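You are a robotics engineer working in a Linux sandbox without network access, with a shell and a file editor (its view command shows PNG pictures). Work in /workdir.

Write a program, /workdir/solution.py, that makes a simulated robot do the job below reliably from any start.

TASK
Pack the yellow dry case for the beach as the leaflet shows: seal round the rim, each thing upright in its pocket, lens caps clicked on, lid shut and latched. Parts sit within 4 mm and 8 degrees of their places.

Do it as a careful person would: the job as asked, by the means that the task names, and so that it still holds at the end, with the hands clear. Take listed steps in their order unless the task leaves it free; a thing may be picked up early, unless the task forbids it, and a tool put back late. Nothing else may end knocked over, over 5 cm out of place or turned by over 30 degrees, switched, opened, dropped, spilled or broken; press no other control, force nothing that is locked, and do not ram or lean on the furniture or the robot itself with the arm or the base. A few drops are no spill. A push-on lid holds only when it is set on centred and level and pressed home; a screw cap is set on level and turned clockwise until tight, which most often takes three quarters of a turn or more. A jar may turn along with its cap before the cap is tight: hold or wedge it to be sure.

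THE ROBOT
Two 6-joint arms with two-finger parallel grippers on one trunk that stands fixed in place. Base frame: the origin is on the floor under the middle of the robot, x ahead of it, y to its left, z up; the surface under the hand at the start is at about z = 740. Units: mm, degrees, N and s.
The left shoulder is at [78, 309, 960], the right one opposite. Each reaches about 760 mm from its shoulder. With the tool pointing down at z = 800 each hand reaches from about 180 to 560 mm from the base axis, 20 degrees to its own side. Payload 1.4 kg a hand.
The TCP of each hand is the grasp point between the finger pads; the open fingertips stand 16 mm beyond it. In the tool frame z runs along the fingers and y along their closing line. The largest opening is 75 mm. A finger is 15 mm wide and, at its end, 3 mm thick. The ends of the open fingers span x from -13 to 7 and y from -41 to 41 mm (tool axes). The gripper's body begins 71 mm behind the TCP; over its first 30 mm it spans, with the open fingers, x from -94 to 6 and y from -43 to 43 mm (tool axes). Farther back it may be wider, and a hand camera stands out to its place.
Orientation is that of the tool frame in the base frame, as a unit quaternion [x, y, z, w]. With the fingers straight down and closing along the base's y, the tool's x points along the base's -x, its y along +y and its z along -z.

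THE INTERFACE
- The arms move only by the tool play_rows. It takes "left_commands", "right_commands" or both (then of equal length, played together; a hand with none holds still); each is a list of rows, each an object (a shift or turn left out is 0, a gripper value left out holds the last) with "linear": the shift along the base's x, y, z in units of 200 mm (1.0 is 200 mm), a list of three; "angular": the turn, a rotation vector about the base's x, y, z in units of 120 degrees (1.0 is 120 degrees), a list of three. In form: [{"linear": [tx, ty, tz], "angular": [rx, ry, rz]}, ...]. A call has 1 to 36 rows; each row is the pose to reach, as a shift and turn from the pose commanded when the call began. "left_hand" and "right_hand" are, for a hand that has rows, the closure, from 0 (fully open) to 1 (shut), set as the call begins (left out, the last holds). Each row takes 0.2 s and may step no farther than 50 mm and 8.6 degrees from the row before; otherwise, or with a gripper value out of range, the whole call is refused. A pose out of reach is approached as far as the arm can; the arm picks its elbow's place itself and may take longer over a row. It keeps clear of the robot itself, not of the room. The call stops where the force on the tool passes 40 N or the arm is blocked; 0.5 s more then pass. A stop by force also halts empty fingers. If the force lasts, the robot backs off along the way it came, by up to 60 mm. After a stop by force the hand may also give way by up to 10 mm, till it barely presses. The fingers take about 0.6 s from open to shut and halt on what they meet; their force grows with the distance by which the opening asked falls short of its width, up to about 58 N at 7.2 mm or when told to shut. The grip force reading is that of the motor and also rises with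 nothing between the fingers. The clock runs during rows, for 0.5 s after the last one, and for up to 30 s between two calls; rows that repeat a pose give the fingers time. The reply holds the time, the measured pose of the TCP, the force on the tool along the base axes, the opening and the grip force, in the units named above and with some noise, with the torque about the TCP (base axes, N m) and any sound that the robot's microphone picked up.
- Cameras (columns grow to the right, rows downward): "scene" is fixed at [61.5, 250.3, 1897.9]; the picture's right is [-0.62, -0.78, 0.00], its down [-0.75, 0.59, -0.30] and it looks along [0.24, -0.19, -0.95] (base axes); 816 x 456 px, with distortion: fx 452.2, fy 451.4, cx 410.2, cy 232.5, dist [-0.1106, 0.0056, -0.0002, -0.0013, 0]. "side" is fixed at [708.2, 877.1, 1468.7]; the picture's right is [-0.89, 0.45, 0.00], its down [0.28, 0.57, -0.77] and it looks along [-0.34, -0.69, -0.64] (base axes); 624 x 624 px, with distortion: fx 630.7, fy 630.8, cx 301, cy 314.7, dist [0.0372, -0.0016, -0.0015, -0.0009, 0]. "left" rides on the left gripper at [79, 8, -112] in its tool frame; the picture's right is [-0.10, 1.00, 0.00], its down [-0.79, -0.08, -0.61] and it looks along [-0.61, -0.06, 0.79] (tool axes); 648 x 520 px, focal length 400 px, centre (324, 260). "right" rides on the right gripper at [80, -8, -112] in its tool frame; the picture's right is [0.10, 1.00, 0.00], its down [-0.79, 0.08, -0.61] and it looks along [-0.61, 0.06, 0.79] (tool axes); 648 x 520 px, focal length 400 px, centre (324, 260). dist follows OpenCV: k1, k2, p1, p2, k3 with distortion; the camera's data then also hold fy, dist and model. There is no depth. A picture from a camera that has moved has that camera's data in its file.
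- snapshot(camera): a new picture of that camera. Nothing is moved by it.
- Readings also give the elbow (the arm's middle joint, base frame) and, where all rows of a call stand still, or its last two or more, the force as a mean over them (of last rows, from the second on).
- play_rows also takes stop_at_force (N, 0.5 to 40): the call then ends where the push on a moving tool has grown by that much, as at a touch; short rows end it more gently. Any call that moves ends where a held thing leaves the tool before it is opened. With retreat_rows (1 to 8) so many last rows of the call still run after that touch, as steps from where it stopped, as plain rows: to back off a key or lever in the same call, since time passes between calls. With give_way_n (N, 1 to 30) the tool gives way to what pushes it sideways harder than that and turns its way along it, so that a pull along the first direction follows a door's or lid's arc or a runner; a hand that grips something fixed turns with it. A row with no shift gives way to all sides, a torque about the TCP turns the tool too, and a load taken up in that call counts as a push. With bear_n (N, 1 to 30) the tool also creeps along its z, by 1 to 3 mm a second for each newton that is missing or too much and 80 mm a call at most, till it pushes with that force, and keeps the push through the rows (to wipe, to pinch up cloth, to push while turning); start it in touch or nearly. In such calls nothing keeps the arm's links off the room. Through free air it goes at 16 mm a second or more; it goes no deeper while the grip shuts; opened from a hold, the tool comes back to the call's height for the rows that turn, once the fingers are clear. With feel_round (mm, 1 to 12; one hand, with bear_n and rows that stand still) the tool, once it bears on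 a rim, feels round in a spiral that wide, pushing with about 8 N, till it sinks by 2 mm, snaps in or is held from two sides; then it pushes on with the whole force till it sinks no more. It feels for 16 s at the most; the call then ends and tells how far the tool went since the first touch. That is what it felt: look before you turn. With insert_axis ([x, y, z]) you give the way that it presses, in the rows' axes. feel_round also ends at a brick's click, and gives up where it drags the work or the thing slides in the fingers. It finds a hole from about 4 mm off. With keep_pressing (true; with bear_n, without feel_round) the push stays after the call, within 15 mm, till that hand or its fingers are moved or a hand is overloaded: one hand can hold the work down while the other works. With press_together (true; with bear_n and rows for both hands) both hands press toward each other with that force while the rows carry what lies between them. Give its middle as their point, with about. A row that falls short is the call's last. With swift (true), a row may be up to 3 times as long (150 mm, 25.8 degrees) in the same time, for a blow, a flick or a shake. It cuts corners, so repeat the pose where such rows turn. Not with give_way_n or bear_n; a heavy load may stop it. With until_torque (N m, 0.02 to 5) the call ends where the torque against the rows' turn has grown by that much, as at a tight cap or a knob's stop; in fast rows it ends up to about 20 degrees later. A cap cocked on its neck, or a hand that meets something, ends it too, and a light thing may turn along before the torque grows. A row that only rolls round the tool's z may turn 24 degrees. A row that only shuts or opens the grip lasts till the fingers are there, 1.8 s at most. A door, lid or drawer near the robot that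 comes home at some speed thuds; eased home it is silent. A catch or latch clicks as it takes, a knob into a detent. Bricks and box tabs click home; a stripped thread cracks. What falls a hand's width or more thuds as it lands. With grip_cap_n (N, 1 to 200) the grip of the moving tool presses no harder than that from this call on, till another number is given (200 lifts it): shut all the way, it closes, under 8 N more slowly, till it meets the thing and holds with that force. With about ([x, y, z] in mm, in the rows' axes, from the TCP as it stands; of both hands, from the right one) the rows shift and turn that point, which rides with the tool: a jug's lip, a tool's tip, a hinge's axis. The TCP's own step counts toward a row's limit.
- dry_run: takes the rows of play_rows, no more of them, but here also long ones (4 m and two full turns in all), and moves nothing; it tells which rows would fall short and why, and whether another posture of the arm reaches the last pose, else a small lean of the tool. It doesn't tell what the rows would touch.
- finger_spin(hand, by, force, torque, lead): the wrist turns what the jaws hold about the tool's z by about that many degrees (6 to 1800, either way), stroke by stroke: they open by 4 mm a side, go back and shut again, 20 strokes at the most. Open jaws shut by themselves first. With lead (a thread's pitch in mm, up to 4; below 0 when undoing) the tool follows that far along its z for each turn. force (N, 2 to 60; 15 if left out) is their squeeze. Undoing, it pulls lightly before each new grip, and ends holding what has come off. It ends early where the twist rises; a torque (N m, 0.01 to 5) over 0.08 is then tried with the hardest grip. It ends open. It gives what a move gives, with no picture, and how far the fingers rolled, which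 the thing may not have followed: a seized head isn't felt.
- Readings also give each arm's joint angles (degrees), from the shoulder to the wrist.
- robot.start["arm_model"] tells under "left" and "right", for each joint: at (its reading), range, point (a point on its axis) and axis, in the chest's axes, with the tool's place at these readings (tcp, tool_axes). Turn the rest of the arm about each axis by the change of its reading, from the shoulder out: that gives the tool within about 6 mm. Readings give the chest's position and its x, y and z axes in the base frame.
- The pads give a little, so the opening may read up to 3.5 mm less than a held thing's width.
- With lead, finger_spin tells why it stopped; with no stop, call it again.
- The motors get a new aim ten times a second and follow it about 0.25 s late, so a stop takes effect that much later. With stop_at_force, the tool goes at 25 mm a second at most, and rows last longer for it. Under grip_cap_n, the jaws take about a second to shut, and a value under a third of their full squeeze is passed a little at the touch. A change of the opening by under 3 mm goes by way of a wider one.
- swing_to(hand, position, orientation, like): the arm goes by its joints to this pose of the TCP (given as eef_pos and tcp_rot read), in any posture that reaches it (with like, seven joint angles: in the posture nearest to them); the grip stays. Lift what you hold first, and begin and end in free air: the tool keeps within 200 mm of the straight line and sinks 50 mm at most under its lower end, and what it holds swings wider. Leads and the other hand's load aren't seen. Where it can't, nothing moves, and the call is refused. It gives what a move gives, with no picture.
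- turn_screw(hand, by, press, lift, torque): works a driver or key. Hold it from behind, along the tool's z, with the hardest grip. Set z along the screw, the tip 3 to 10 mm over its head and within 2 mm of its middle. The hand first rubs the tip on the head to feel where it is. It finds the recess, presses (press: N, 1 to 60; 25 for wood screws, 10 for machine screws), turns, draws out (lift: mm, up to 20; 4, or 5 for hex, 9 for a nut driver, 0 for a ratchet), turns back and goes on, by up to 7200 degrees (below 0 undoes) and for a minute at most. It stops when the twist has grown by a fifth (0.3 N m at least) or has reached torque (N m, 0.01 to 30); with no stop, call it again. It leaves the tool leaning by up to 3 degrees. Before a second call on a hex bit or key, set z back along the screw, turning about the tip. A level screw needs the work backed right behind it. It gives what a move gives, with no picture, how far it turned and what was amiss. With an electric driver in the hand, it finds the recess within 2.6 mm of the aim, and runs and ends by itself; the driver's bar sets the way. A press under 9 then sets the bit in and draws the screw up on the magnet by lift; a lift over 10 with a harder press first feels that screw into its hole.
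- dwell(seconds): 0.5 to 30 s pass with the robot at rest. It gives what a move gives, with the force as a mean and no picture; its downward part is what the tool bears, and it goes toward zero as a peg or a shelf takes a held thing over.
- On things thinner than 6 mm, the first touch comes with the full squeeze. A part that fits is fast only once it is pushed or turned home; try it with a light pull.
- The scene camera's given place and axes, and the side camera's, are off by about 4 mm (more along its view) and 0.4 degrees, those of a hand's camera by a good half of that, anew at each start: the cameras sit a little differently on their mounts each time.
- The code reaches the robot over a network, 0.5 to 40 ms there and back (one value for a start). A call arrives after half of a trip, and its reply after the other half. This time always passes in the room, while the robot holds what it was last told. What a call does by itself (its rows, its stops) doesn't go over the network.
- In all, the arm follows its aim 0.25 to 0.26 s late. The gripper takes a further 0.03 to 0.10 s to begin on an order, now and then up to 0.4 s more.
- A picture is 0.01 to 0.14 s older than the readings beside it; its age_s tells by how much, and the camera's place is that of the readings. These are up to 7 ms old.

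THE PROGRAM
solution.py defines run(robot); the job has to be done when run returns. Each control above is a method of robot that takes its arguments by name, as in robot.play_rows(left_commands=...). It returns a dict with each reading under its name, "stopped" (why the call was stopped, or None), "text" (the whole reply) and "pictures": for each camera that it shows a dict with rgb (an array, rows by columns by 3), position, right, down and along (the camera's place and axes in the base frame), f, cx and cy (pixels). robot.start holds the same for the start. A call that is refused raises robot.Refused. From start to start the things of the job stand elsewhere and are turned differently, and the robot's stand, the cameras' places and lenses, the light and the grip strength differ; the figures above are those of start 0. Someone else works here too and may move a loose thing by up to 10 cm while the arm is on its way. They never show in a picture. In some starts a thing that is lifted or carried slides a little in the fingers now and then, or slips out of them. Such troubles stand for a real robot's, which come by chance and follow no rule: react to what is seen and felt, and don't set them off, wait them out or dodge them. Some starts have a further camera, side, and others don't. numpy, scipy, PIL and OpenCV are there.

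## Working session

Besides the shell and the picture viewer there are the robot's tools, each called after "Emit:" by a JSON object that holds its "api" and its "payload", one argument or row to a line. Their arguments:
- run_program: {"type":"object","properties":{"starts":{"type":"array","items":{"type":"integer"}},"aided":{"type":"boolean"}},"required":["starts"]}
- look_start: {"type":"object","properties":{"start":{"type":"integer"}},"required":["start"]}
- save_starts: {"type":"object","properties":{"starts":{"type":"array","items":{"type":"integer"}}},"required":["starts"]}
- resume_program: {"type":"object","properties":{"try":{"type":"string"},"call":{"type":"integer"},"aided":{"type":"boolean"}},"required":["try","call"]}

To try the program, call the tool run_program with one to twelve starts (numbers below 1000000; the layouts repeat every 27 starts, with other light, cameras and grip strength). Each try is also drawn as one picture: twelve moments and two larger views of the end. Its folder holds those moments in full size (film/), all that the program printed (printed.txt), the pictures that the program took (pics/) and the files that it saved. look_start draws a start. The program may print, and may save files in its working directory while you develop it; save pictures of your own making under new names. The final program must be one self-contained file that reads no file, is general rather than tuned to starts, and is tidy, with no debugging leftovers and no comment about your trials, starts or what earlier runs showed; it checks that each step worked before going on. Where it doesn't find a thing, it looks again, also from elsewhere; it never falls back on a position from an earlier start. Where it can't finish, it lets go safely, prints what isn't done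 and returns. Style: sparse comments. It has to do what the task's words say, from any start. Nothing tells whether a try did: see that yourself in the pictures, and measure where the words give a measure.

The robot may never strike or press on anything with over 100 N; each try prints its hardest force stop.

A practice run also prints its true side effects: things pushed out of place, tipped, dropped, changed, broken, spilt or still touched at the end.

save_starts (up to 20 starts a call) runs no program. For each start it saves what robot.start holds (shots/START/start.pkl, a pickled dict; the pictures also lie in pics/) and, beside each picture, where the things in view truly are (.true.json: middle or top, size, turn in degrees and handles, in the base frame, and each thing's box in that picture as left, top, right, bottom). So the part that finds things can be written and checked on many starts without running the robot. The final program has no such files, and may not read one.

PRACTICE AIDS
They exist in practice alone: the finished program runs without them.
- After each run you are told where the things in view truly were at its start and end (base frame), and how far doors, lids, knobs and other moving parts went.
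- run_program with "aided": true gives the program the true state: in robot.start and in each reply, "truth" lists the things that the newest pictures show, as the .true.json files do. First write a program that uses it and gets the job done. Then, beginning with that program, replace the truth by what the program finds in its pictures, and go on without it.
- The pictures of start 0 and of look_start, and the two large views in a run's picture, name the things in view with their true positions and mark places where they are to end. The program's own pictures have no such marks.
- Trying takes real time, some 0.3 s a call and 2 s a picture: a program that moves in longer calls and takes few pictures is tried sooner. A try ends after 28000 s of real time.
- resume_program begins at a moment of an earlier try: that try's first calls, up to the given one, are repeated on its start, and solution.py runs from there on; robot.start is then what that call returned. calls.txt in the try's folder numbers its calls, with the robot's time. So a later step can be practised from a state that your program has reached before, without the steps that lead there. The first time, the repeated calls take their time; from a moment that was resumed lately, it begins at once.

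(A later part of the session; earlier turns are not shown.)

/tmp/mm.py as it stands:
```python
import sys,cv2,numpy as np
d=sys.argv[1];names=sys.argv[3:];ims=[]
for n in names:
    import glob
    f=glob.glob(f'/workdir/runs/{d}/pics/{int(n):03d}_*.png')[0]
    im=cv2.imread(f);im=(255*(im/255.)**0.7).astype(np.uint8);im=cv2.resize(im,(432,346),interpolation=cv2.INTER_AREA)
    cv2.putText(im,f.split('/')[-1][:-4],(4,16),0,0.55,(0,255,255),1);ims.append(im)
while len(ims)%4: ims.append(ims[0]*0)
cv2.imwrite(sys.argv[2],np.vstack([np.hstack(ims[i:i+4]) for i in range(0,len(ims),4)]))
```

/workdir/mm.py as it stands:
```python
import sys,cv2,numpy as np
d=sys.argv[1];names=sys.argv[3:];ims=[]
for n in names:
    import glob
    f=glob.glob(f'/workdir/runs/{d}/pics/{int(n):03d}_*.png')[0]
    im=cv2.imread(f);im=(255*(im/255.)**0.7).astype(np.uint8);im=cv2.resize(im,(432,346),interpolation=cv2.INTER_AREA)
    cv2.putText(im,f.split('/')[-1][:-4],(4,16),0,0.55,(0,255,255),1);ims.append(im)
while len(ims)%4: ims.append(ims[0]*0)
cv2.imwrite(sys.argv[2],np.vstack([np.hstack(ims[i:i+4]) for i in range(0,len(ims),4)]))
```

```bash
cd /workdir && cat src/h_pack.py
```

```text
# ---------------------------------------------------------------- taking and setting down

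# Offsets, along and across the pads, at which a thing is tried on its pocket.
PROBES = [(-0.6, 0), (-3, 0), (2, 0), (-1, 1.6), (-1, -1.6), (-6, 0), (5, 0)]


def colours_at(view, points, screens=()):
    """The colours at those of the points that the view shows."""
    return View.sample(view.image, view.project(points))[view.sees(points, screens)]


def close_on(hold, T, dip=0):
    """Brings the open fingers round the thing, which is at T, and grips it."""
    arm, grip = hold.arm, T @ hold.reach
    if not arm.creep(gap(arm.pose, grip), 7):
        arm.settle(grip, 0.8, 2)
    NOTE("at grip", miss=gap(arm.pose, grip))
    if norm(gap(arm.pose, grip)[:3]) > 5:
        raise Setback("the fingers met something at the %s" % hold.thing.name)
    if dip:
        arm.creep((0, 0, -dip), 1.5)
    slid = gap(inv(hold.reach), inv(arm.pose) @ T) * (1, 0, 1, 0, 1, 0)
    arm.grip(0, 5)
    hold.grasp = hold.first_grasp = inv(nudged(inv(hold.reach if hold.is_askew else hold.grasp), slid))
    NOTE("gripped", width=arm.opening, slid=slid, force=arm.state[arm.hand + "_grip_force"])
    check_grip(hold)


def find_again(world, thing):
    """Looks for the stand if the thing was in it, and for the thing itself unless the stand has been moved."""
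    was, stand = thing.T, world.find("stand")
    if thing in world.riders(stand):
        world.seek(stand)
    if norm(gap(was, thing.T)) < 8:
        world.seek(thing, [was])


def straighten(world, hold, grip):
    """Sets a gripped thing so straight that its slot lets it go, drawing the stand a little nearer if need be."""
    arm, stand = hold.arm, world.find("stand")
    pivot = shift(*(grip @ inv(hold.grasp))[:3, 3] + (0, 0, 6)) @ rot(2, yaw_of(stand.T))
    turn = world.overlean(hold.thing, grip) * np.sign(world.slot_of(hold.thing)[1, 3])
    inward = (arm.base - grip)[:2, 3] / norm((arm.base - grip)[:2, 3])
    for part, distance in itertools.product((1, 0.8, 0.6, 0.4), range(0, world.stand_leeway + 1, 2)):
        drawn = shift(*inward * distance)
        T = drawn @ pivot @ rot(0, part * turn) @ inv(pivot) @ grip
        if arm.slack(shift(z=12) @ T) > 1.5 and world.is_vacant(stand, drawn @ stand.T):
            NOTE("straighten", turn=round(turn, 1), part=part, distance=distance)
            arm.creep(gap(grip, T), 1.5)
            world.put(stand, drawn @ stand.T)
            world.stand_leeway -= distance
            return T
    return grip


def take(world, hold):
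    """Looks at the thing from above its grasp, grips it and lifts it clear."""
    arm, thing = hold.arm, hold.thing
    planned, slot = thing.T, world.slot_of(thing)
    thing.failed_grips.append(planned @ hold.reach)
    wide = min(hold.opening + 25, 75)
    hover = arm.retreat(planned @ hold.reach, world.solids(arm), hold.opening)
    if arm.room(hover, wide, world.solids(arm))[0] < 8:
        wide = hold.opening
    arm.travel(hover, world.solids(arm), wide)
    view = arm.look()
    if world.stands_free(thing):
        T = world.spot(view, thing, 0, arm)
        T = world.spot(view, thing, 40, arm) if T is None else T
    else:
        T = world.spot(view, thing, 0, arm, 1.05) if slot is None else world.spot_in_slot(view, thing, slot, arm)
    if T is None:
        raise Missing("the %s is not where it was" % thing.name)
    world.check_others(view, arm, thing)
    turn = yaw_of(inv(T) @ planned)
    world.put(thing, T @ rot(2, turn - wrap(turn, thing.shape.turn or 1)))
    grip, others = thing.T @ hold.reach, world.solids(arm, [thing])
    above = nudged(grip, gap(planned @ hold.reach, hover) * 0.75)
    room = arm.room(np.array([above, grip]), hold.opening, others).min()
    if norm(gap(planned, thing.T)) > 25 or room < -2.5 or arm.slack(grip) < 1.2:
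        NOTE("elsewhere", d=gap(planned, thing.T), room=round(room, 1), slack=round(float(arm.slack(grip)), 1))
        raise Setback("the %s needs another grasp" % thing.name)
    arm.move(above, 8, hold.opening)
    arm.settle(above, 4, 1)
    close_on(hold, thing.T, 4 * (thing.centre[2] - thing.foot[2] < 3))
    thing.failed_grips.pop()
    if thing.name == "phone":
        world.find("stand").shape = BARE_STAND
    if world.overlean(thing, grip) > 0.5:
        grip = straighten(world, hold, grip)
    lifted = shift(z=world.sunk(thing) + 6) @ grip
    arm.move(lifted, 4, hold=0)
    check_grip(hold)
    may_be_hooked = thing.name == "seal" and thing.centre[2] > TABLE_Z + 15
    arm.move(arm.retreat(lifted, others, hold.width, hold.load, 110 if may_be_hooked else 35), 10)
    check_grip(hold)
    fit_held(world, hold, arm.look())


def take_behind_lid(world, hold):
    """Takes the thing while the other hand holds the lid up, and waits aside while the lid is laid back."""
    arm, helper, lid = hold.arm, world.other(hold.arm), Flap(world)
    poses = lid.grab(helper, *hold.lid_plan)
    try:
        if not lid.follow(helper, poses):
            raise Setback("the lid does not come up")
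        take(world, hold)
    finally:
        with suppress(Setback):
            if hold.is_held:
                aside = fk(arm.base, (0, -15, 95, 80, 0, ik(arm.base, arm.pose)[5]))
                arm.travel(aside, world.solids(arm, [hold.thing]), load=hold.load, pace=30)
            else:
                back_off(world, arm, hold.opening)
                world.park(arm)
        lid.follow(helper, poses[::-1])
        lid.release(helper)
        lid.angle = LID_OPEN
        world.park(helper)


def check_grip(hold):
    if not hold.is_held:
        raise Setback("the %s is not in the fingers" % hold.thing.name)


def fit_held(world, hold, view):
    """Finds how the thing sits between the pads: from the last three pictures or, if it has slid, from this one."""
    thing, pads, first = hold.thing, shift(z=10), inv(hold.first_grasp)
    is_seal = thing.name == "seal"
    near, far = (1.7, 0.45, 1.5, 0.6, 1.3, 0.4), (4, 0.4, 4, 0.6, 8, 0.4)
    if is_seal:
        near, far = (1.5, 0.2, 1, 1, 1, 0.5), (4, 0.3, 3, 6, 6, 1)
    screens = world.screens(hold.arm, [thing])
    source = shape_source(view, thing.shape, screens, view.T @ inv(view.mount), GREY if is_seal else None)
    hold.views = hold.views[-2:] * (not is_seal) + [source]
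    fit = Fit(hold.views, first, near, pads)
    kept, slid = Fit([source], fit.T, np.multiply(near, 0.1), pads), Fit([source], first, far, pads)
    NOTE("held", name=thing.name, kept=round(kept.quality, 2), slid=round(slid.quality, 2), d=fit.step @ fit.basis, wide=(slid.step @ slid.basis)[::2], fit=fit)
    is_likely = slid.quality > 0.72 and (hold.was_pushed or gap(first, slid.T)[2] > 5.5)
    if slid.count > 0.7 * kept.count and slid.quality > max(kept.quality + (0.08 if is_likely else 0.25), 0.6):
        NOTE("SLID", name=thing.name, counts=(slid.count, kept.count), fit=slid)
        fit, hold.views, hold.first_grasp = slid, [source], inv(slid.T)
    hold.grasp = inv(fit.T)


def look_in_case(world, hold):
    """One picture that shows both the held thing and the case; gives the case's pose."""
    arm, thing = hold.arm, hold.thing
    view = arm.look()
    fit_held(world, hold, view)
    fit = world.fit_case(view, Thing(thing.name, hold.pose).solids(), [thing])
    return world.correct(arm, copy(view), fit) if fit else world.case


def aligned(hold, goal):
    """The tool pose that puts the thing at the goal; a round one keeps the turn it has."""
    if hold.thing.shape.is_round:
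        goal = goal @ rot(2, yaw_of(inv(goal) @ hold.pose))
    return goal @ hold.grasp


def back_off(world, arm, opening):
    arm.relax()
    arm.grip(opening, 4)
    arm.move(arm.retreat(arm.pose, world.solids(arm), arm.asked + 3), 7)


def let_go(world, hold, spare=4.0):
    hold.thing.T, hold.first_grasp = hold.pose, None
    back_off(world, hold.arm, max(hold.width, hold.arm.opening) + spare)


def is_upended(view, name, T, screens):
    """Whether the marks show that the thing is the other way up than T has it; None if neither end is in view."""
    a, b = TOP_MARKS[name]
    x, y = np.mgrid[-a:a:0.4, -b:b:0.4]
    for side, z in ((1, SHAPES[name].height), (-1, 0)):
        patch = apply(T, np.dstack([x, y, z + 0 * x]))
        ray = apply(inv(T), view.eye) - (0, 0, z)
        if side * ray[2] > 0.35 * norm(ray) and view.sees(patch.reshape(-1, 3), screens).all():
            image = cv2.GaussianBlur(View.sample(view.image, view.project(patch)).sum(2), (0, 0), 1)
            marks = [cv2.morphologyEx(image, op, np.ones((11, 11))) for op in (cv2.MORPH_TOPHAT, cv2.MORPH_BLACKHAT)]
            NOTE("ends", name=name, side=side, marks=round(float(np.max(marks) / np.median(image)), 2))
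            return (np.max(marks) > 0.22 * np.median(image)) == (side < 0)
    return None


def pass_on(world, hold, onward):
    """Holds the thing out; the other hand looks at it and takes it over, unless it proves to be upside down."""
    giver, taker, thing = hold.arm, onward.arm, hold.thing
    world.park(taker)
    giver.travel(onward.meeting @ hold.grasp, world.solids(giver, [thing]), load=hold.load, pace=30)
    check_grip(hold)
    fit_held(world, hold, giver.look())
    held = Thing(thing.name, hold.pose)
    solids = world.fixtures([thing]) + giver.solids(giver.pose, hold.width)
    taker.travel(held.T @ onward.grasp @ shift(z=-HOVER), solids + held.solids(), onward.opening, pace=30)
    check_grip(hold)
    view = taker.look()
    source = shape_source(view, thing.shape, solids[1:], ground=None)
    fit = Fit([source], held.T, (3.5, 3.5, 5, 0.7, 0.7, 0.7), shift(*held.centre))
    NOTE("meet", name=thing.name, d=fit.step @ fit.basis, fit=fit)
    seen = fit.T if fit.quality > 0.5 else held.T
    if thing.may_be_upended and thing.name in TOP_MARKS:
        upended = is_upended(view, thing.name, seen, solids[1:])
        thing.may_be_upended = upended is None
        if upended:
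            hold.grasp = hold.first_grasp = shift(z=thing.shape.height) @ rot(0, 180) @ hold.grasp
            hold.views = []
            taker.travel(taker.park_pose(), solids + held.solids())
            return False
    taker.move(seen @ onward.grasp @ shift(z=-0.75 * HOVER), 8)
    close_on(onward, seen)
    hold.first_grasp = None
    giver.grip(hold.width + 8, 5)
    giver.move(giver.pose @ shift(z=-HOVER), 7)
    check_grip(onward)
    solids = world.fixtures([thing]) + taker.solids(taker.pose, onward.width)
    giver.travel(giver.park_pose(), solids + held.solids())
    check_grip(onward)
    fit_held(world, onward, taker.look())
    return True


def set_down(world, hold):
    """Leaves the thing in a safe place. With no way there it lets go as low as it can, and gives False."""
    arm, thing = hold.arm, hold.thing
    solids = world.solids(arm, [thing])
    for rest in plan_rests(world, hold):
        rise = world.sunk(Thing(thing.name, rest)) + 5
        above = shift(z=rise) @ rest @ hold.grasp
        with suppress(Setback):
            arm.travel(arm.retreat(above, solids, hold.width, hold.load, 25), solids, load=hold.load, pace=30)
            arm.move(above, 8)
            arm.settle(above, 0.5, 2)
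            arm.sway((0, 0, -rise - 4), 0.6, 14)
            check_grip(hold)
            let_go(world, hold, 10)
            thing.T = rest
            return True
        if not hold.is_held:
            return False
    poses = np.array([shift(z=-d) @ arm.pose for d in range(0, 500, 3)])
    room = arm.room(poses, hold.width, solids, hold.load)
    arm.move(poses[np.argmax((room < 2) | (arm.slack(poses) < 2))], 6)
    let_go(world, hold, 10)
    return False


def bring_over(world, hold, mouth):
    """Carries the thing to a little above the mouth, a pose in the case's frame."""
    arm = hold.arm
    world.make_way(arm, world.case @ mouth @ hold.grasp)
    solids = world.solids(arm, [hold.thing])

    def merit(rise):
        T = shift(z=rise) @ world.case @ mouth @ hold.grasp
        room = arm.room(T, hold.width, solids, hold.load)[0]
        return min(room, 16) + 10 * min(arm.slack(T), 3)

    rise = max(range(8, 50, 4), key=merit)
    arm.travel(shift(z=rise) @ world.case @ mouth @ hold.grasp, solids, load=hold.load, pace=30)
    check_grip(hold)
    seen = look_in_case(world, hold) @ mouth
    arm.settle(aligned(hold, shift(z=rise) @ seen), 2, 1)
    arm.settle(aligned(hold, shift(z=6) @ seen), 1, 1)


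def press_home(arm, step, clicks, most, count=11):
    """Presses step by step until a click is heard or the command leads the arm by that much."""
    for _ in range(count):
        if arm.clicks > clicks or norm(gap(arm.read, arm.command)[:3]) > most or arm.creep(step, 2):
            break
        NOTE("press", lead=gap(arm.read, arm.command))
    return arm.clicks > clicks


def try_mouth(hold, mouth, offset, feels):
    """Lowers the thing into the mouth, or feels round for it; lifts it again and gives False if it sticks."""
    arm, depth = hold.arm, DEPTHS[hold.thing.name]

    def sunk():
        check_grip(hold)
        return -(inv(mouth) @ hold.pose)[2, 3]

    aside = apply(rot(2, yaw_of(arm.pose @ rot(2, -90))), (*offset[::-1], 0))[:2] - hold.drift
    arm.settle(shift(*aside, 3) @ aligned(hold, mouth), 0.4, 3)
    NOTE("over", off=log6(inv(mouth) @ hold.pose), lead=gap(arm.read, arm.command))
    above, clicks, hold.was_pushed = arm.command, arm.clicks, True
    check_grip(hold)
    if feels:
        arm.play([arm.command] * 3, bear_n=3, feel_round=4, insert_axis=[0, 0, -1])
        arm.command = arm.read
    else:
        arm.sway((0, 0, -9.5), 1.2, 24)
        # Friction in the joints draws the hand aside as it sinks, and by much the same each time.
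        hold.drift = np.clip(0.7 * (gap(mouth, hold.pose)[:2] - aside), -3, 3)
    NOTE("down", feels=feels, off=log6(inv(mouth) @ hold.pose), lead=gap(arm.read, arm.command))
    if "cap" in hold.thing.name:
        if sunk() > 1.5 and press_home(arm, (0, 0, -4), clicks, 14):
            return True
    elif sunk() > 3:
        if feels:
            arm.settle(shift(*np.clip(gap(mouth, hold.pose)[:2], -2.5, 2.5), -sunk()) @ aligned(hold, mouth), 1, 1)
        if sunk() < depth - 4:
            arm.sway((0, 0, -6), 0.8, 10)
        if sunk() > 7:
            arm.sway((0, 0, sunk() - depth - 3), 0.6, 12)
            NOTE("home", off=log6(inv(mouth) @ hold.pose), lead=gap(arm.read, arm.command))
            if sunk() > depth - 4:
                return True
    arm.play(arm.line(shift(z=3) @ above, 3))
    arm.command = arm.read if feels else arm.command
    arm.sync()
    return False


def insert(world, hold):
    """Lines the thing up over its pocket, or a cap over its lens, and puts it home."""
    arm = hold.arm
    place = inv(world.case) @ hold.goal @ shift(z=DEPTHS[hold.thing.name])
    for k, offset in enumerate(PROBES):
        if k:
            arm.creep((0, 0, 6), 4, hold=0)
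            hold.views = []
        bring_over(world, hold, place)
        mouth = look_in_case(world, hold) @ place
        if any(try_mouth(hold, mouth, offset, feels) for feels in (False, False, True)):
            let_go(world, hold)
            return
    raise Setback("the %s does not go in" % hold.thing.name)


def lay_seal(world, hold):
    """Starts the seal over the rim, its far side first, as deep as the inner finger allows, and lets it slide down."""
    arm = hold.arm
    place = inv(world.case) @ hold.goal @ shift(z=DEPTHS["seal"])
    bring_over(world, hold, place)
    for height in (4, 2.5):
        mouth = look_in_case(world, hold) @ place
        arm.settle(aligned(hold, shift(z=height) @ mouth), 0.25)
        NOTE("over", off=log6(inv(mouth) @ hold.pose), lead=gap(arm.read, arm.command))
    arm.sway((0, 0, -8), 0.8, 30, 0.3)
    for _ in range(3):
        NOTE("down", off=log6(inv(mouth) @ hold.pose), lead=gap(arm.read, arm.command))
        miss = gap(arm.pose, aligned(hold, mouth))
        if miss[2] < 3 and hold.is_held:
            arm.sway(miss * (1, 1, 0, 0, 0, 1), 2, 24, 0.6)
    let_go(world, hold, 10)


def is_on_rim(world, seal):
    lies = inv(world.case) @ seal.T
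    return norm(lies[:2, 3]) < 12 and abs(wrap(yaw_of(lies), 180)) < 5 and lean_of(lies) < 10


def seat_seal(world, seal):
    """Takes the seal by the tab at its higher end and works that end down."""
    lies = inv(world.case) @ seal.T
    place = flat(0, 0, yaw_of(lies) - wrap(yaw_of(lies), 180), LEDGE_Z)
    solids = world.fixtures([seal]) + Thing("seal", world.case @ place).solids()[:4]
    end, yaw, tilt = np.mgrid[-150:151:300, 0:181:180, -30:46:5].reshape(3, -1)
    grasps = np.array([shift(x) @ rot(2, turn) @ tipped(0, 0, 4, lean) for x, turn, lean in zip(end, yaw, tilt)])
    costs = np.array([pose_costs(arm, world.case @ place @ grasps, 29, solids, 20) for arm in world.arms])
    costs += (tilt / 32) ** 2 - end * lies[2, 0]
    which, k = np.unravel_index(costs.argmin(), costs.shape)
    if not np.isfinite(costs.min()):
        raise Setback("no hand gets at the seal's tabs")
    arm, grasp = world.arms[which], grasps[k]
    NOTE("plan", name="tab", hand=arm.hand, end=end[k], tilt=tilt[k], lies=log6(inv(place) @ lies))
    world.park(world.other(arm))
    arm.travel(arm.retreat(seal.T @ grasp, world.solids(arm), 29), world.solids(arm), 29)
    view = arm.look()
    fit = world.fit_case(view)
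    case = world.correct(arm, view, fit) if fit else world.case
    arm.move(case @ lies @ grasp, 7)
    arm.settle(case @ lies @ grasp, 0.8, 2)
    arm.grip(13, 5)
    home = case @ place @ grasp
    high = gap(home, arm.pose)[2]
    arm.settle(shift(z=high) @ home, 0.4, 2)
    arm.sway((0, 0, -high - 4), 2, 35, 0.5)
    NOTE("down", off=gap(home, arm.pose), lead=gap(arm.read, arm.command))
    back_off(world, arm, 29)


def is_seated(world, arm, thing, place):
    """Looks whether the thing sits right down in its place, a pose in the case's frame, and notes where it is."""
    is_seal, views, seen, votes = thing.name == "seal", [], [], 0
    play, allowed = ((0.5, 0.5, 0.1, 0.1, 0.1, 0.2), 3) if is_seal else ((1, 0.8, 0.6, 4, 2, 0.7), 5)
    thing.T = world.case @ place
    for attempt in range(2 if is_seal else 4):
        if is_seal:
            view, case = world.view_case(apply(place, (0, 0, 15)), arm)
        else:
            view = world.look_at(thing.centre, 250, [thing], views, arm)[1] if attempt else arm.look()
            fit = world.fit_case(view, doubt=1.5)
            case = fit.T if fit else world.case
        views.append(view)
        # A pocket's rim could pass for the foot of a thing that stands on the foam.
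        rim = [Solid(case, (-LIP[0], -LIP[1], 0), (*LIP, FOAM_Z + 3))] * (not is_seal)
        source = shape_source(view, thing.shape, world.screens(arm, [thing]) + rim, ground=FOAM if is_seal else None)
        fits = [Fit([source], case @ shift(z=rise) @ place, spread) for rise, spread in (
            (0, play), (6, (1, 1, 5, 2, 2, 0.7)), (16, (2, 2, 5, 2, 2, 1)))]
        best = max(fits, key=lambda f: f.quality + (0.12 if is_seal else 0.3) * (f is fits[0]))
        high = (thing.balls(inv(case) @ best.T) - thing.balls(place))[:, 2].max()
        NOTE("inspect", name=thing.name, qs=np.array([100 * f.quality for f in fits]), high=round(high, 1), fit=best)
        if best.quality > 0.45:
            votes += int(high < allowed) - int(high > 10)
            if votes > 0:
                return True
            seen.append((best.quality, world.case @ inv(case) @ best.T))
    thing.T = max(seen, key=lambda s: s[0], default=(0, thing.T))[1]
    return False


def plans_with_lid(world, gives):
    """Runs of holds in which one hand takes the thing while the other keeps the lid upright."""
    thing, lid = gives[0].thing, Flap(world)
    for helper in world.arms:
        cost, yaw, angles, tilts = lid.plan(helper, LID_UPRIGHT)
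        if np.isfinite(cost):
            solids = world.fixtures([thing], lid=False) + lid_solids(world.case @ lid_frame(LID_UPRIGHT + 5))
            solids += helper.solids(lid.tool(LID_UPRIGHT, yaw, tilts[-1]), lid.width)
            chain = plan_holds(world, gives, [world.other(helper)], solids)
            if chain:
                chain[0].lid_plan = yaw, angles, tilts
                chain[-1].cost += LID_COST
                yield chain


def choose_holds(world, things, place):
    """The cheapest run of holds that brings one of the things to the place; or None."""
    options = [plan_gives(world, thing, place) for thing in things]
    chains = [plan_holds(world, gives, world.arms, world.fixtures([gives[0].thing])) for gives in options]
    chains = [chain for chain in chains if chain]
    for gives in options:
        if not any(chain[-1].cost < LID_COST + 3 for chain in chains):
            chains += plans_with_lid(world, gives)
    return min(chains, key=lambda chain: chain[-1].cost, default=None)


def orient_phone(world, phone, was):
    """Its long edges look alike; they are told by the face that is up and by its heading, which toppling keeps."""
    arm, view = world.look_at(phone.centre, 250, [phone])
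    face = apply(phone.T, np.array(list(itertools.product(range(-45, 46, 5), [0], range(18, 49, 5)))))
    colours = colours_at(view, face, world.above_shelves(world.screens(arm, [phone])))
    NOTE("face", colour=100 * np.median(colours, 0), count=len(colours), up=phone.T[2, :3])
    if len(colours) and (np.mean(colours[:, 1] > 1.2 * colours[:, 0]) > 0.5) != (phone.T[2, 1] > 0):
        phone.T = phone.T @ rot(2, 180)
    if phone.T[:3, 0] @ was[:3, 0] < 0:
        phone.T = phone.T @ shift(z=phone.shape.height) @ rot(1, 180)


def recover(world, holds):
    """Frees the hands after a setback, and finds the thing again if it has got away."""
    thing, is_lost = holds[0].thing, any(hold.first_grasp is not None for hold in holds)
    hints = [thing.T] + [hold.goal for hold in holds if hold.goal is not None]
    for hold in sorted(holds[-2:], key=lambda h: h.is_held):
        if hold.is_held:
            with suppress(Setback):
                world.park(world.other(hold.arm))
            hold.arm.move(shift(z=30) @ hold.arm.pose, 5)
            is_lost = not set_down(world, hold)
        if hold.first_grasp is not None:
            thing.T = hold.pose
            thing.T = shift(z=min(world.surface(thing.centre)[0] - thing.foot[2], 0)) @ thing.T
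        back_off(world, hold.arm, hold.opening)
    NOTE("ck", world=world)
    if is_lost:
        was = thing.T
        world.seek(thing, hints)
        if thing.name == "phone" and lean_of(thing.T) > 40:
            orient_phone(world, thing, was)


def carry(world, holds, place):
    """Passes the held thing from hand to hand until one can put it in; the holds are added to the list."""
    for _ in range(7):
        if holds[-1].is_askew:
            raise Setback("the %s sits askew in the fingers" % place[0])
        if holds[-1].goal is not None:
            return (lay_seal if place[0] == "seal" else insert)(world, holds[-1])
        chain = plan_passes(world, holds[-1:], plan_gives(world, holds[0].thing, place))
        if not chain:
            break
        holds.append(chain[1])
        if not pass_on(world, *chain[:2]):
            holds.pop()
    raise Setback("the %s cannot change hands" % place[0])


def put_in(world, place):
    """Brings a thing to the place, first one that lies loose in the case; gives the thing if it then sits there."""
    things = [thing for thing in world.loose if thing.name == place[0]]
    things = [thing for thing in things if world.surface(thing.centre)[1] == FOAM] or things
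    chain = choose_holds(world, things, place)
    if not chain:
        find_again(world, things[0])
        raise Setback("no hand can bring the %s to its place" % place[0])
    thing, holds = chain[0].thing, chain[:1]
    world.scene, thing.origin = world.view_scene(), thing.centre[:2]
    NOTE("plan", name=thing.name, hand=chain[0].arm.hand, cost=round(chain[-1].cost, 1), passes=len(chain) - 1, tilt=round(180 - lean_of(chain[0].grasp)))
    try:
        world.make_way(holds[0].arm, thing.T @ holds[0].reach)
        (take_behind_lid if holds[0].lid_plan else take)(world, holds[0])
        carry(world, holds, place)
    except Missing:
        find_again(world, thing)
        return None
    except Setback:
        recover(world, holds)
        if thing.name != "seal" or not is_on_rim(world, thing):
            return None
    arm, seat = holds[-1].arm, flat(*place[1:3], yaw_of(inv(world.case) @ holds[-1].goal), place[3])
    for attempt in range(4 if thing.name == "seal" else 1):
        if attempt:
            seat_seal(world, thing)
        if is_seated(world, arm, thing, seat):
            return thing
    return None


def pack(world, place):
    setbacks = 0
    for _ in range(14):
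        try:
            thing = put_in(world, place)
        except Setback:
            setbacks += 1
            if setbacks > 2:
                raise
            continue
        if thing:
            world.loose.remove(thing)
            world.filled.append(place)
            NOTE("ck", world=world)
            return
    raise Setback("the %s does not stay in its place" % place[0])
```

```bash
cd /workdir && python3 - 045_start2026 m.png 354 358 369 371 < mm.py; cat runs/045_start2026/pics/358_right.json; cat src/e_arm.py; ls; cat final.py | head -60
```

```text
{"position": [585.6, -169.5, 827.5], "right": [-0.2344, 0.9383, 0.2544], "down": [-0.1273, -0.289, 0.9488], "along": [0.9638, 0.1902, 0.1872], "f": 400.5, "cx": 324.0, "cy": 260.0, "age_s": 0.044}

# ---------------------------------------------------------------- moving

# An arm's errors: six joint offsets, the give of the three pitch joints (degrees per N m), a shift of its base.
USUAL_ERRORS = np.array([0.2, 0.3, -0.1, 0, 0, 0, 0.02, 0.06, 0.5, 1.4, -0.5, -0.9])
ERROR_SPREAD = [0.6, 0.6, 0.6, 4, 3, 4, 0.02, 0.04, 0.3, 1.5, 1.5, 1.5]
HOME = np.array([0, 0, 90, 90, 0, 0])
PARK_TURNS = (0, 25, 50)


class Setback(Exception):
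    """A step did not work out."""


class Missing(Setback):
    """A thing is not where it was thought to be."""


def sag_torques(q):
    """Rough gravity torques (N m) on the three pitch joints."""
    top, elbow, fore, wrist, tcp = links(np.eye(4), np.r_[0, q[1:]])
    masses = [(1.3, elbow), (0.9, fore), (0.4, wrist @ shift(-50)), (0.9, tcp @ shift(-44, 0, -115))]
    return np.array([sum(0.00981 * mass * (T - joint)[0, 3] for mass, T in masses[k:])
                     for k, joint in enumerate((top, elbow, fore))])


def bias(q, errors):
    """How far the links stand off the motors' angles."""
    return errors[:6] + np.r_[0, errors[6:9] * sag_torques(q), -0.007 * q[4], 0]


class Arm:
    """One arm. Poses going in and out are true ones; the calibrated joint errors are allowed for here."""

    def __init__(self, robot, hand, state):
        self.robot, self.hand, self.state = robot, hand, state
        self.base, self.mount = shift(60, -300 * SIGN[hand], 960), nominal_mount(hand)
        self.errors = USUAL_ERRORS
        self.command = self.read
        self.asked = self.opening
        self.clicks = 0

    @property
    def read(self):
        T = shift(*self.state[self.hand + "_eef_pos"])
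        T[:3, :3] = Rotation.from_quat(self.state[self.hand + "_tcp_rot"]).as_matrix()
        return T

    @property
    def opening(self):
        return self.state[self.hand + "_grip_width"]

    @property
    def pose(self):
        return self.true(self.read)

    def seeming_base(self, errors):
        """The readings are right at the home posture, so the joints' offsets show as a shift of the whole arm."""
        drift = (fk(self.base, HOME + errors[:6]) - fk(self.base, HOME))[:3, 3]
        return shift(*errors[9:] - drift) @ self.base @ rot(1, -0.66)

    def true(self, read, errors=None):
        q, errors = ik(self.base, read), self.errors if errors is None else errors
        return fk(self.seeming_base(errors), q + bias(q, errors))

    def motor_angles(self, q):
        return q - bias(q - bias(q, self.errors), self.errors)

    def aim(self, T):
        q = self.motor_angles(ik(self.seeming_base(self.errors), T))
        q += max(STRAIGHTEST_ELBOW - q[2], 0) * np.array([0, -0.5, 1, -0.5, 0, 0])
        return fk(self.base, np.clip(q, JOINT_LOW + 0.5, JOINT_HIGH - 0.5))

    def slack(self, T):
        q = ik(self.seeming_base(self.errors), T) - bias(HOME, self.errors)
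        q[..., 2] = np.minimum(q[..., 2], ik(self.base, T)[..., 2])
        return slack(q)

    def room(self, T, opening, solids, load=None, enough=25.0):
        return arm_clearance(self.base, ik(self.base, T), opening, solids, load, enough)

    def solids(self, T, width=None):
        top, elbow, _, wrist, tcp = links(self.base, ik(self.base, T))
        return [Solid(top, (-40, -40, -60), (40, 40, 300), margin=8),
                Solid(elbow, (-50, -40, -45), (50, 40, 295), margin=8),
                Solid(wrist, (-95, -38, -75), (30, 38, 35), margin=8), *hand_solids(tcp, width)]

    def park_pose(self, turn=0):
        return self.true(fk(self.base, (-SIGN[self.hand] * turn, -52, 115, 80, 0, 0)))

    def play(self, aims, opening=None, **options):
        """Runs through commanded poses; gives why the robot stopped, if it did."""
        if opening is not None:
            self.asked = float(np.clip(opening, 0, 75))
            options[self.hand + "_hand"] = 1 - self.asked / 75
        for first in range(0, len(aims), 36):
            part = aims[first:first + 36]
            steps = [gap(self.command, T) for T in part]
            rows = [{"linear": (s[:3] / 200).tolist(), "angular": (s[3:] / 120).tolist()} for s in steps]
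            try:
                reply = self.robot.play_rows(**{self.hand + "_commands": rows}, **options)
            except self.robot.Refused as refusal:
                raise Setback("a move of the %s arm was refused: %s" % (self.hand, refusal)) from None
            self.state.update(reply)
            self.command = part[-1]
            self.clicks += any(sound in str(reply.get("heard")) for sound in ("click", "snap"))
            if reply["stopped"] or "out of reach" in reply["text"]:
                self.state.update(self.robot.dwell(seconds=0.6))
                self.command = self.read
                return reply["stopped"] or "out of reach"
        return None

    def line(self, aim, pace, hold=1):
        step = gap(self.command, aim)
        n = int(max(norm(step[:3]) / pace, norm(step[3:]) / min(pace, 6))) + 1
        return [nudged(self.command, step * k / n) for k in range(1, n + 1)] + [aim] * hold

    def move(self, T, pace=15, opening=None, hold=1, **options):
        """Straight to a pose, at so many mm a row."""
        return self.play(self.line(self.aim(T), pace, hold), opening, **options)

    def creep(self, step, pace=3.0, hold=1, **options):
        """Shifts and turns the command as it stands, so that it keeps its lead over the arm."""
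        goal = nudged(self.true(self.command), np.r_[step, np.zeros(6 - len(step))])
        return self.move(goal, pace, hold=hold, **options)

    def sway(self, step, radius, rows, twist=0.0):
        """Creeps by the step while it circles, which lets a part find its way in."""
        start, aims = self.true(self.command), []
        for k in range(1, rows + 1):
            circle = [radius * np.cos(k), radius * np.sin(k), 0, 0, 0, twist * np.sin(0.62 * k)]
            aims.append(self.aim(nudged(start, np.r_[step, np.zeros(6 - len(step))] * k / rows
                                        + np.multiply(circle, min(k / 4, (rows - k) / 5, 1)))))
        return self.play(aims + aims[-1:])

    def relax(self):
        """Takes most of the push out of the arm."""
        self.creep(gap(self.command, self.read) * 0.8, 5, hold=0)

    def settle(self, T, tolerance=0.4, tries=4):
        """Takes up what friction and load leave between the command and the arm."""
        for attempt in range(tries):
            miss = gap(self.pose, T)
            if norm(miss[:3]) < tolerance and norm(miss[3:]) < 0.6 * tolerance:
                break
            lead = gap(self.read, self.command)[:3] + miss[:3]
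            if attempt and norm(lead - (0, 0, 2.5)) > 8:
                break
            self.creep(miss * (0.8 if attempt else 1), 5, hold=4)

    def retreat(self, T, solids, opening, load=None, distance=HOVER):
        """The end of the roomiest straight way out from T."""
        usual = UP - T[:3, 2]
        fan = usual / norm(usual) + list(itertools.product((0, -0.5, 0.5), repeat=3))
        ways = np.vstack([fan / norm(fan, axis=1)[:, None], -T[:3, 2], UP])
        poses = np.array([[shift(*way * distance * part) @ T for part in (0.12, 0.3, 0.6, 1)] for way in ways])
        room = self.room(poses.reshape(-1, 4, 4), opening, solids, load).reshape(-1, 4)
        merit = np.minimum(room, (4, 5, 8, 14)) + 4 * np.minimum(room, 0) + 5 * np.minimum(self.slack(poses), 3)
        return poses[(merit.sum(1) + 8 * ways @ ways[0]).argmax(), -1]

    def grip(self, opening, rows=4, **options):
        return self.play([self.command] * rows, opening, **options)

    def travel(self, T, solids, opening=None, load=None, pace=40):
        self.sync()
        if opening is not None and opening < self.opening - 3:
            self.grip(opening, 2)
        base, width = self.seeming_base(self.errors), self.opening if opening is None else opening
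        way = route(base, ik(base, self.true(self.command)), ik(base, T),
                    lambda q: self.room(fk(base, q), width, solids, load))
        if way is None:
            raise Setback("no clear way for the %s arm" % self.hand)
        steps = np.vstack([joint_steps(base, a, b, pace) for a, b in zip(way, way[1:])] + [way[-1]])
        # Where the links' true angles draw away from the read ones, the links need time to follow.
        apart = np.clip(wrap(ik(self.base, fk(base, steps)) - steps), -30, 30)
        counts = np.minimum(abs(np.diff(apart, axis=0)).max(1) / 0.8, 9).astype(int) + 2
        stopped = self.play([fk(self.base, self.motor_angles(q)) for a, b, count in zip(steps, steps[1:], counts)
                             for q in np.linspace(a, b, count)[1:]], opening)
        if stopped:
            raise Setback("the %s arm was stopped on its way: %s" % (self.hand, stopped))
        self.sync()

    def sync(self):
        """In free air the arm is where it is told to be; a stop may have left the two apart."""
        if norm(gap(self.command, self.read)[:3]) > 5:
            self.command = self.read

    def look(self):
        picture = self.robot.snapshot(camera=self.hand)["pictures"][self.hand]
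        return self.view_of(picture)

    def view_of(self, picture):
        read = camera_pose(picture) @ inv(nominal_mount(self.hand))
        view = View(picture, self.true(read) @ self.mount, self.mount, self.opening)
        view.read = read
        return view

    def fit_mount(self, view):
        """Finds how the camera sits on the hand by where it shows the fingers."""
        fit = Fit([finger_source(view, self.opening)], np.eye(4), (1.4, 1.4, 2.5, 0.2, 0.2, 0.2), self.mount)
        if fit.quality > 0.5:
            self.mount = inv(fit.T) @ self.mount
        return fit.quality > 0.5
__pycache__
armerr.py
b5.py
b6.py
bench.py
bshow.py
cal.py
case.pkl
casedim.py
cmds.py
dev
dims.py
dm.py
ed.py
faces.py
fb.py
fc.py
fd.py
fd.sh
fe.py
fe.sh
feas.py
ff.py
ff2.py
ff3.py
final.py
fitcase.py
fl.py
fl1.py
fl2.py
fs.py
fv.py
fz.py
g.sh
hf.py
idb.py
ih.py
ih2.py
ih3.py
ins.py
jam.py
jam2.py
je.py
kal.py
kal2.py
kb.py
lag.py
lay.py
lib.py
lib6.py
lsd.py
lt.py
m.png
m.py
mk.py
mk2.py
mkw.py
mm.py
mont.py
ov.py
pics
pm.py
rc.py
res.py
rt.py
runs
se.py
shots
sk.py
sk2.py
sk3.py
sl.py
solution.py
sp.py
sq.py
sr.py
src
src_v1
src_v10
src_v11
src_v12
src_v2
src_v3
src_v4
src_v5
src_v6
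src_v7
src_v8
src_v9
start0
sv.py
sv0.txt
sv1.txt
t.py
t2.py
tj.py
tp.py
tr.py
tt.py
wl.py
import glob,re,ast,builtins,sys
s=''.join(open(f).read() for f in sorted(glob.glob('/workdir/src/*.py')))
s=re.sub(r'^ *NOTE\(.*\n','',s,flags=re.M);t=ast.parse(s)
open(sys.argv[1],'w').write(s)
loads={n.id for n in ast.walk(t) if isinstance(n,ast.Name) and isinstance(n.ctx,ast.Load)}|{n.attr for n in ast.walk(t) if isinstance(n,ast.Attribute) and isinstance(n.ctx,ast.Load)}
defs={n.id for n in ast.walk(t) if isinstance(n,ast.Name) and isinstance(n.ctx,ast.Store)}|{n.name for n in ast.walk(t) if isinstance(n,(ast.FunctionDef,ast.ClassDef))}|{(a.asname or a.name) for n in ast.walk(t) if isinstance(n,(ast.Import,ast.ImportFrom)) for a in n.names}|{n.arg for n in ast.walk(t) if isinstance(n,ast.arg)}|{n.name for n in ast.walk(t) if isinstance(n,ast.ExceptHandler) and n.name}
print('unused',(defs|{n.attr for n in ast.walk(t) if isinstance(n,ast.Attribute) and isinstance(n.ctx,ast.Store)})-loads)
print('undefined',{n.id for n in ast.walk(t) if isinstance(n,ast.Name)}-defs-set(dir(builtins)))
for f in ast.walk(t):
    if isinstance(f,ast.FunctionDef):
        L={n.id for n in ast.walk(f) if isinstance(n,ast.Name) and isinstance(n.ctx,ast.Load)}
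        S={n.id for n in ast.walk(f) if isinstance(n,ast.Name) and isinstance(n.ctx,ast.Store)}|{a.arg for a in f.args.args}
        if S-L-{'_'}: print(f.name,S-L-{'_'})
print(len(s.split('\n')),'lines; over 120:',sum(len(l)>120 for l in s.split('\n')))
```

View /workdir/m.png

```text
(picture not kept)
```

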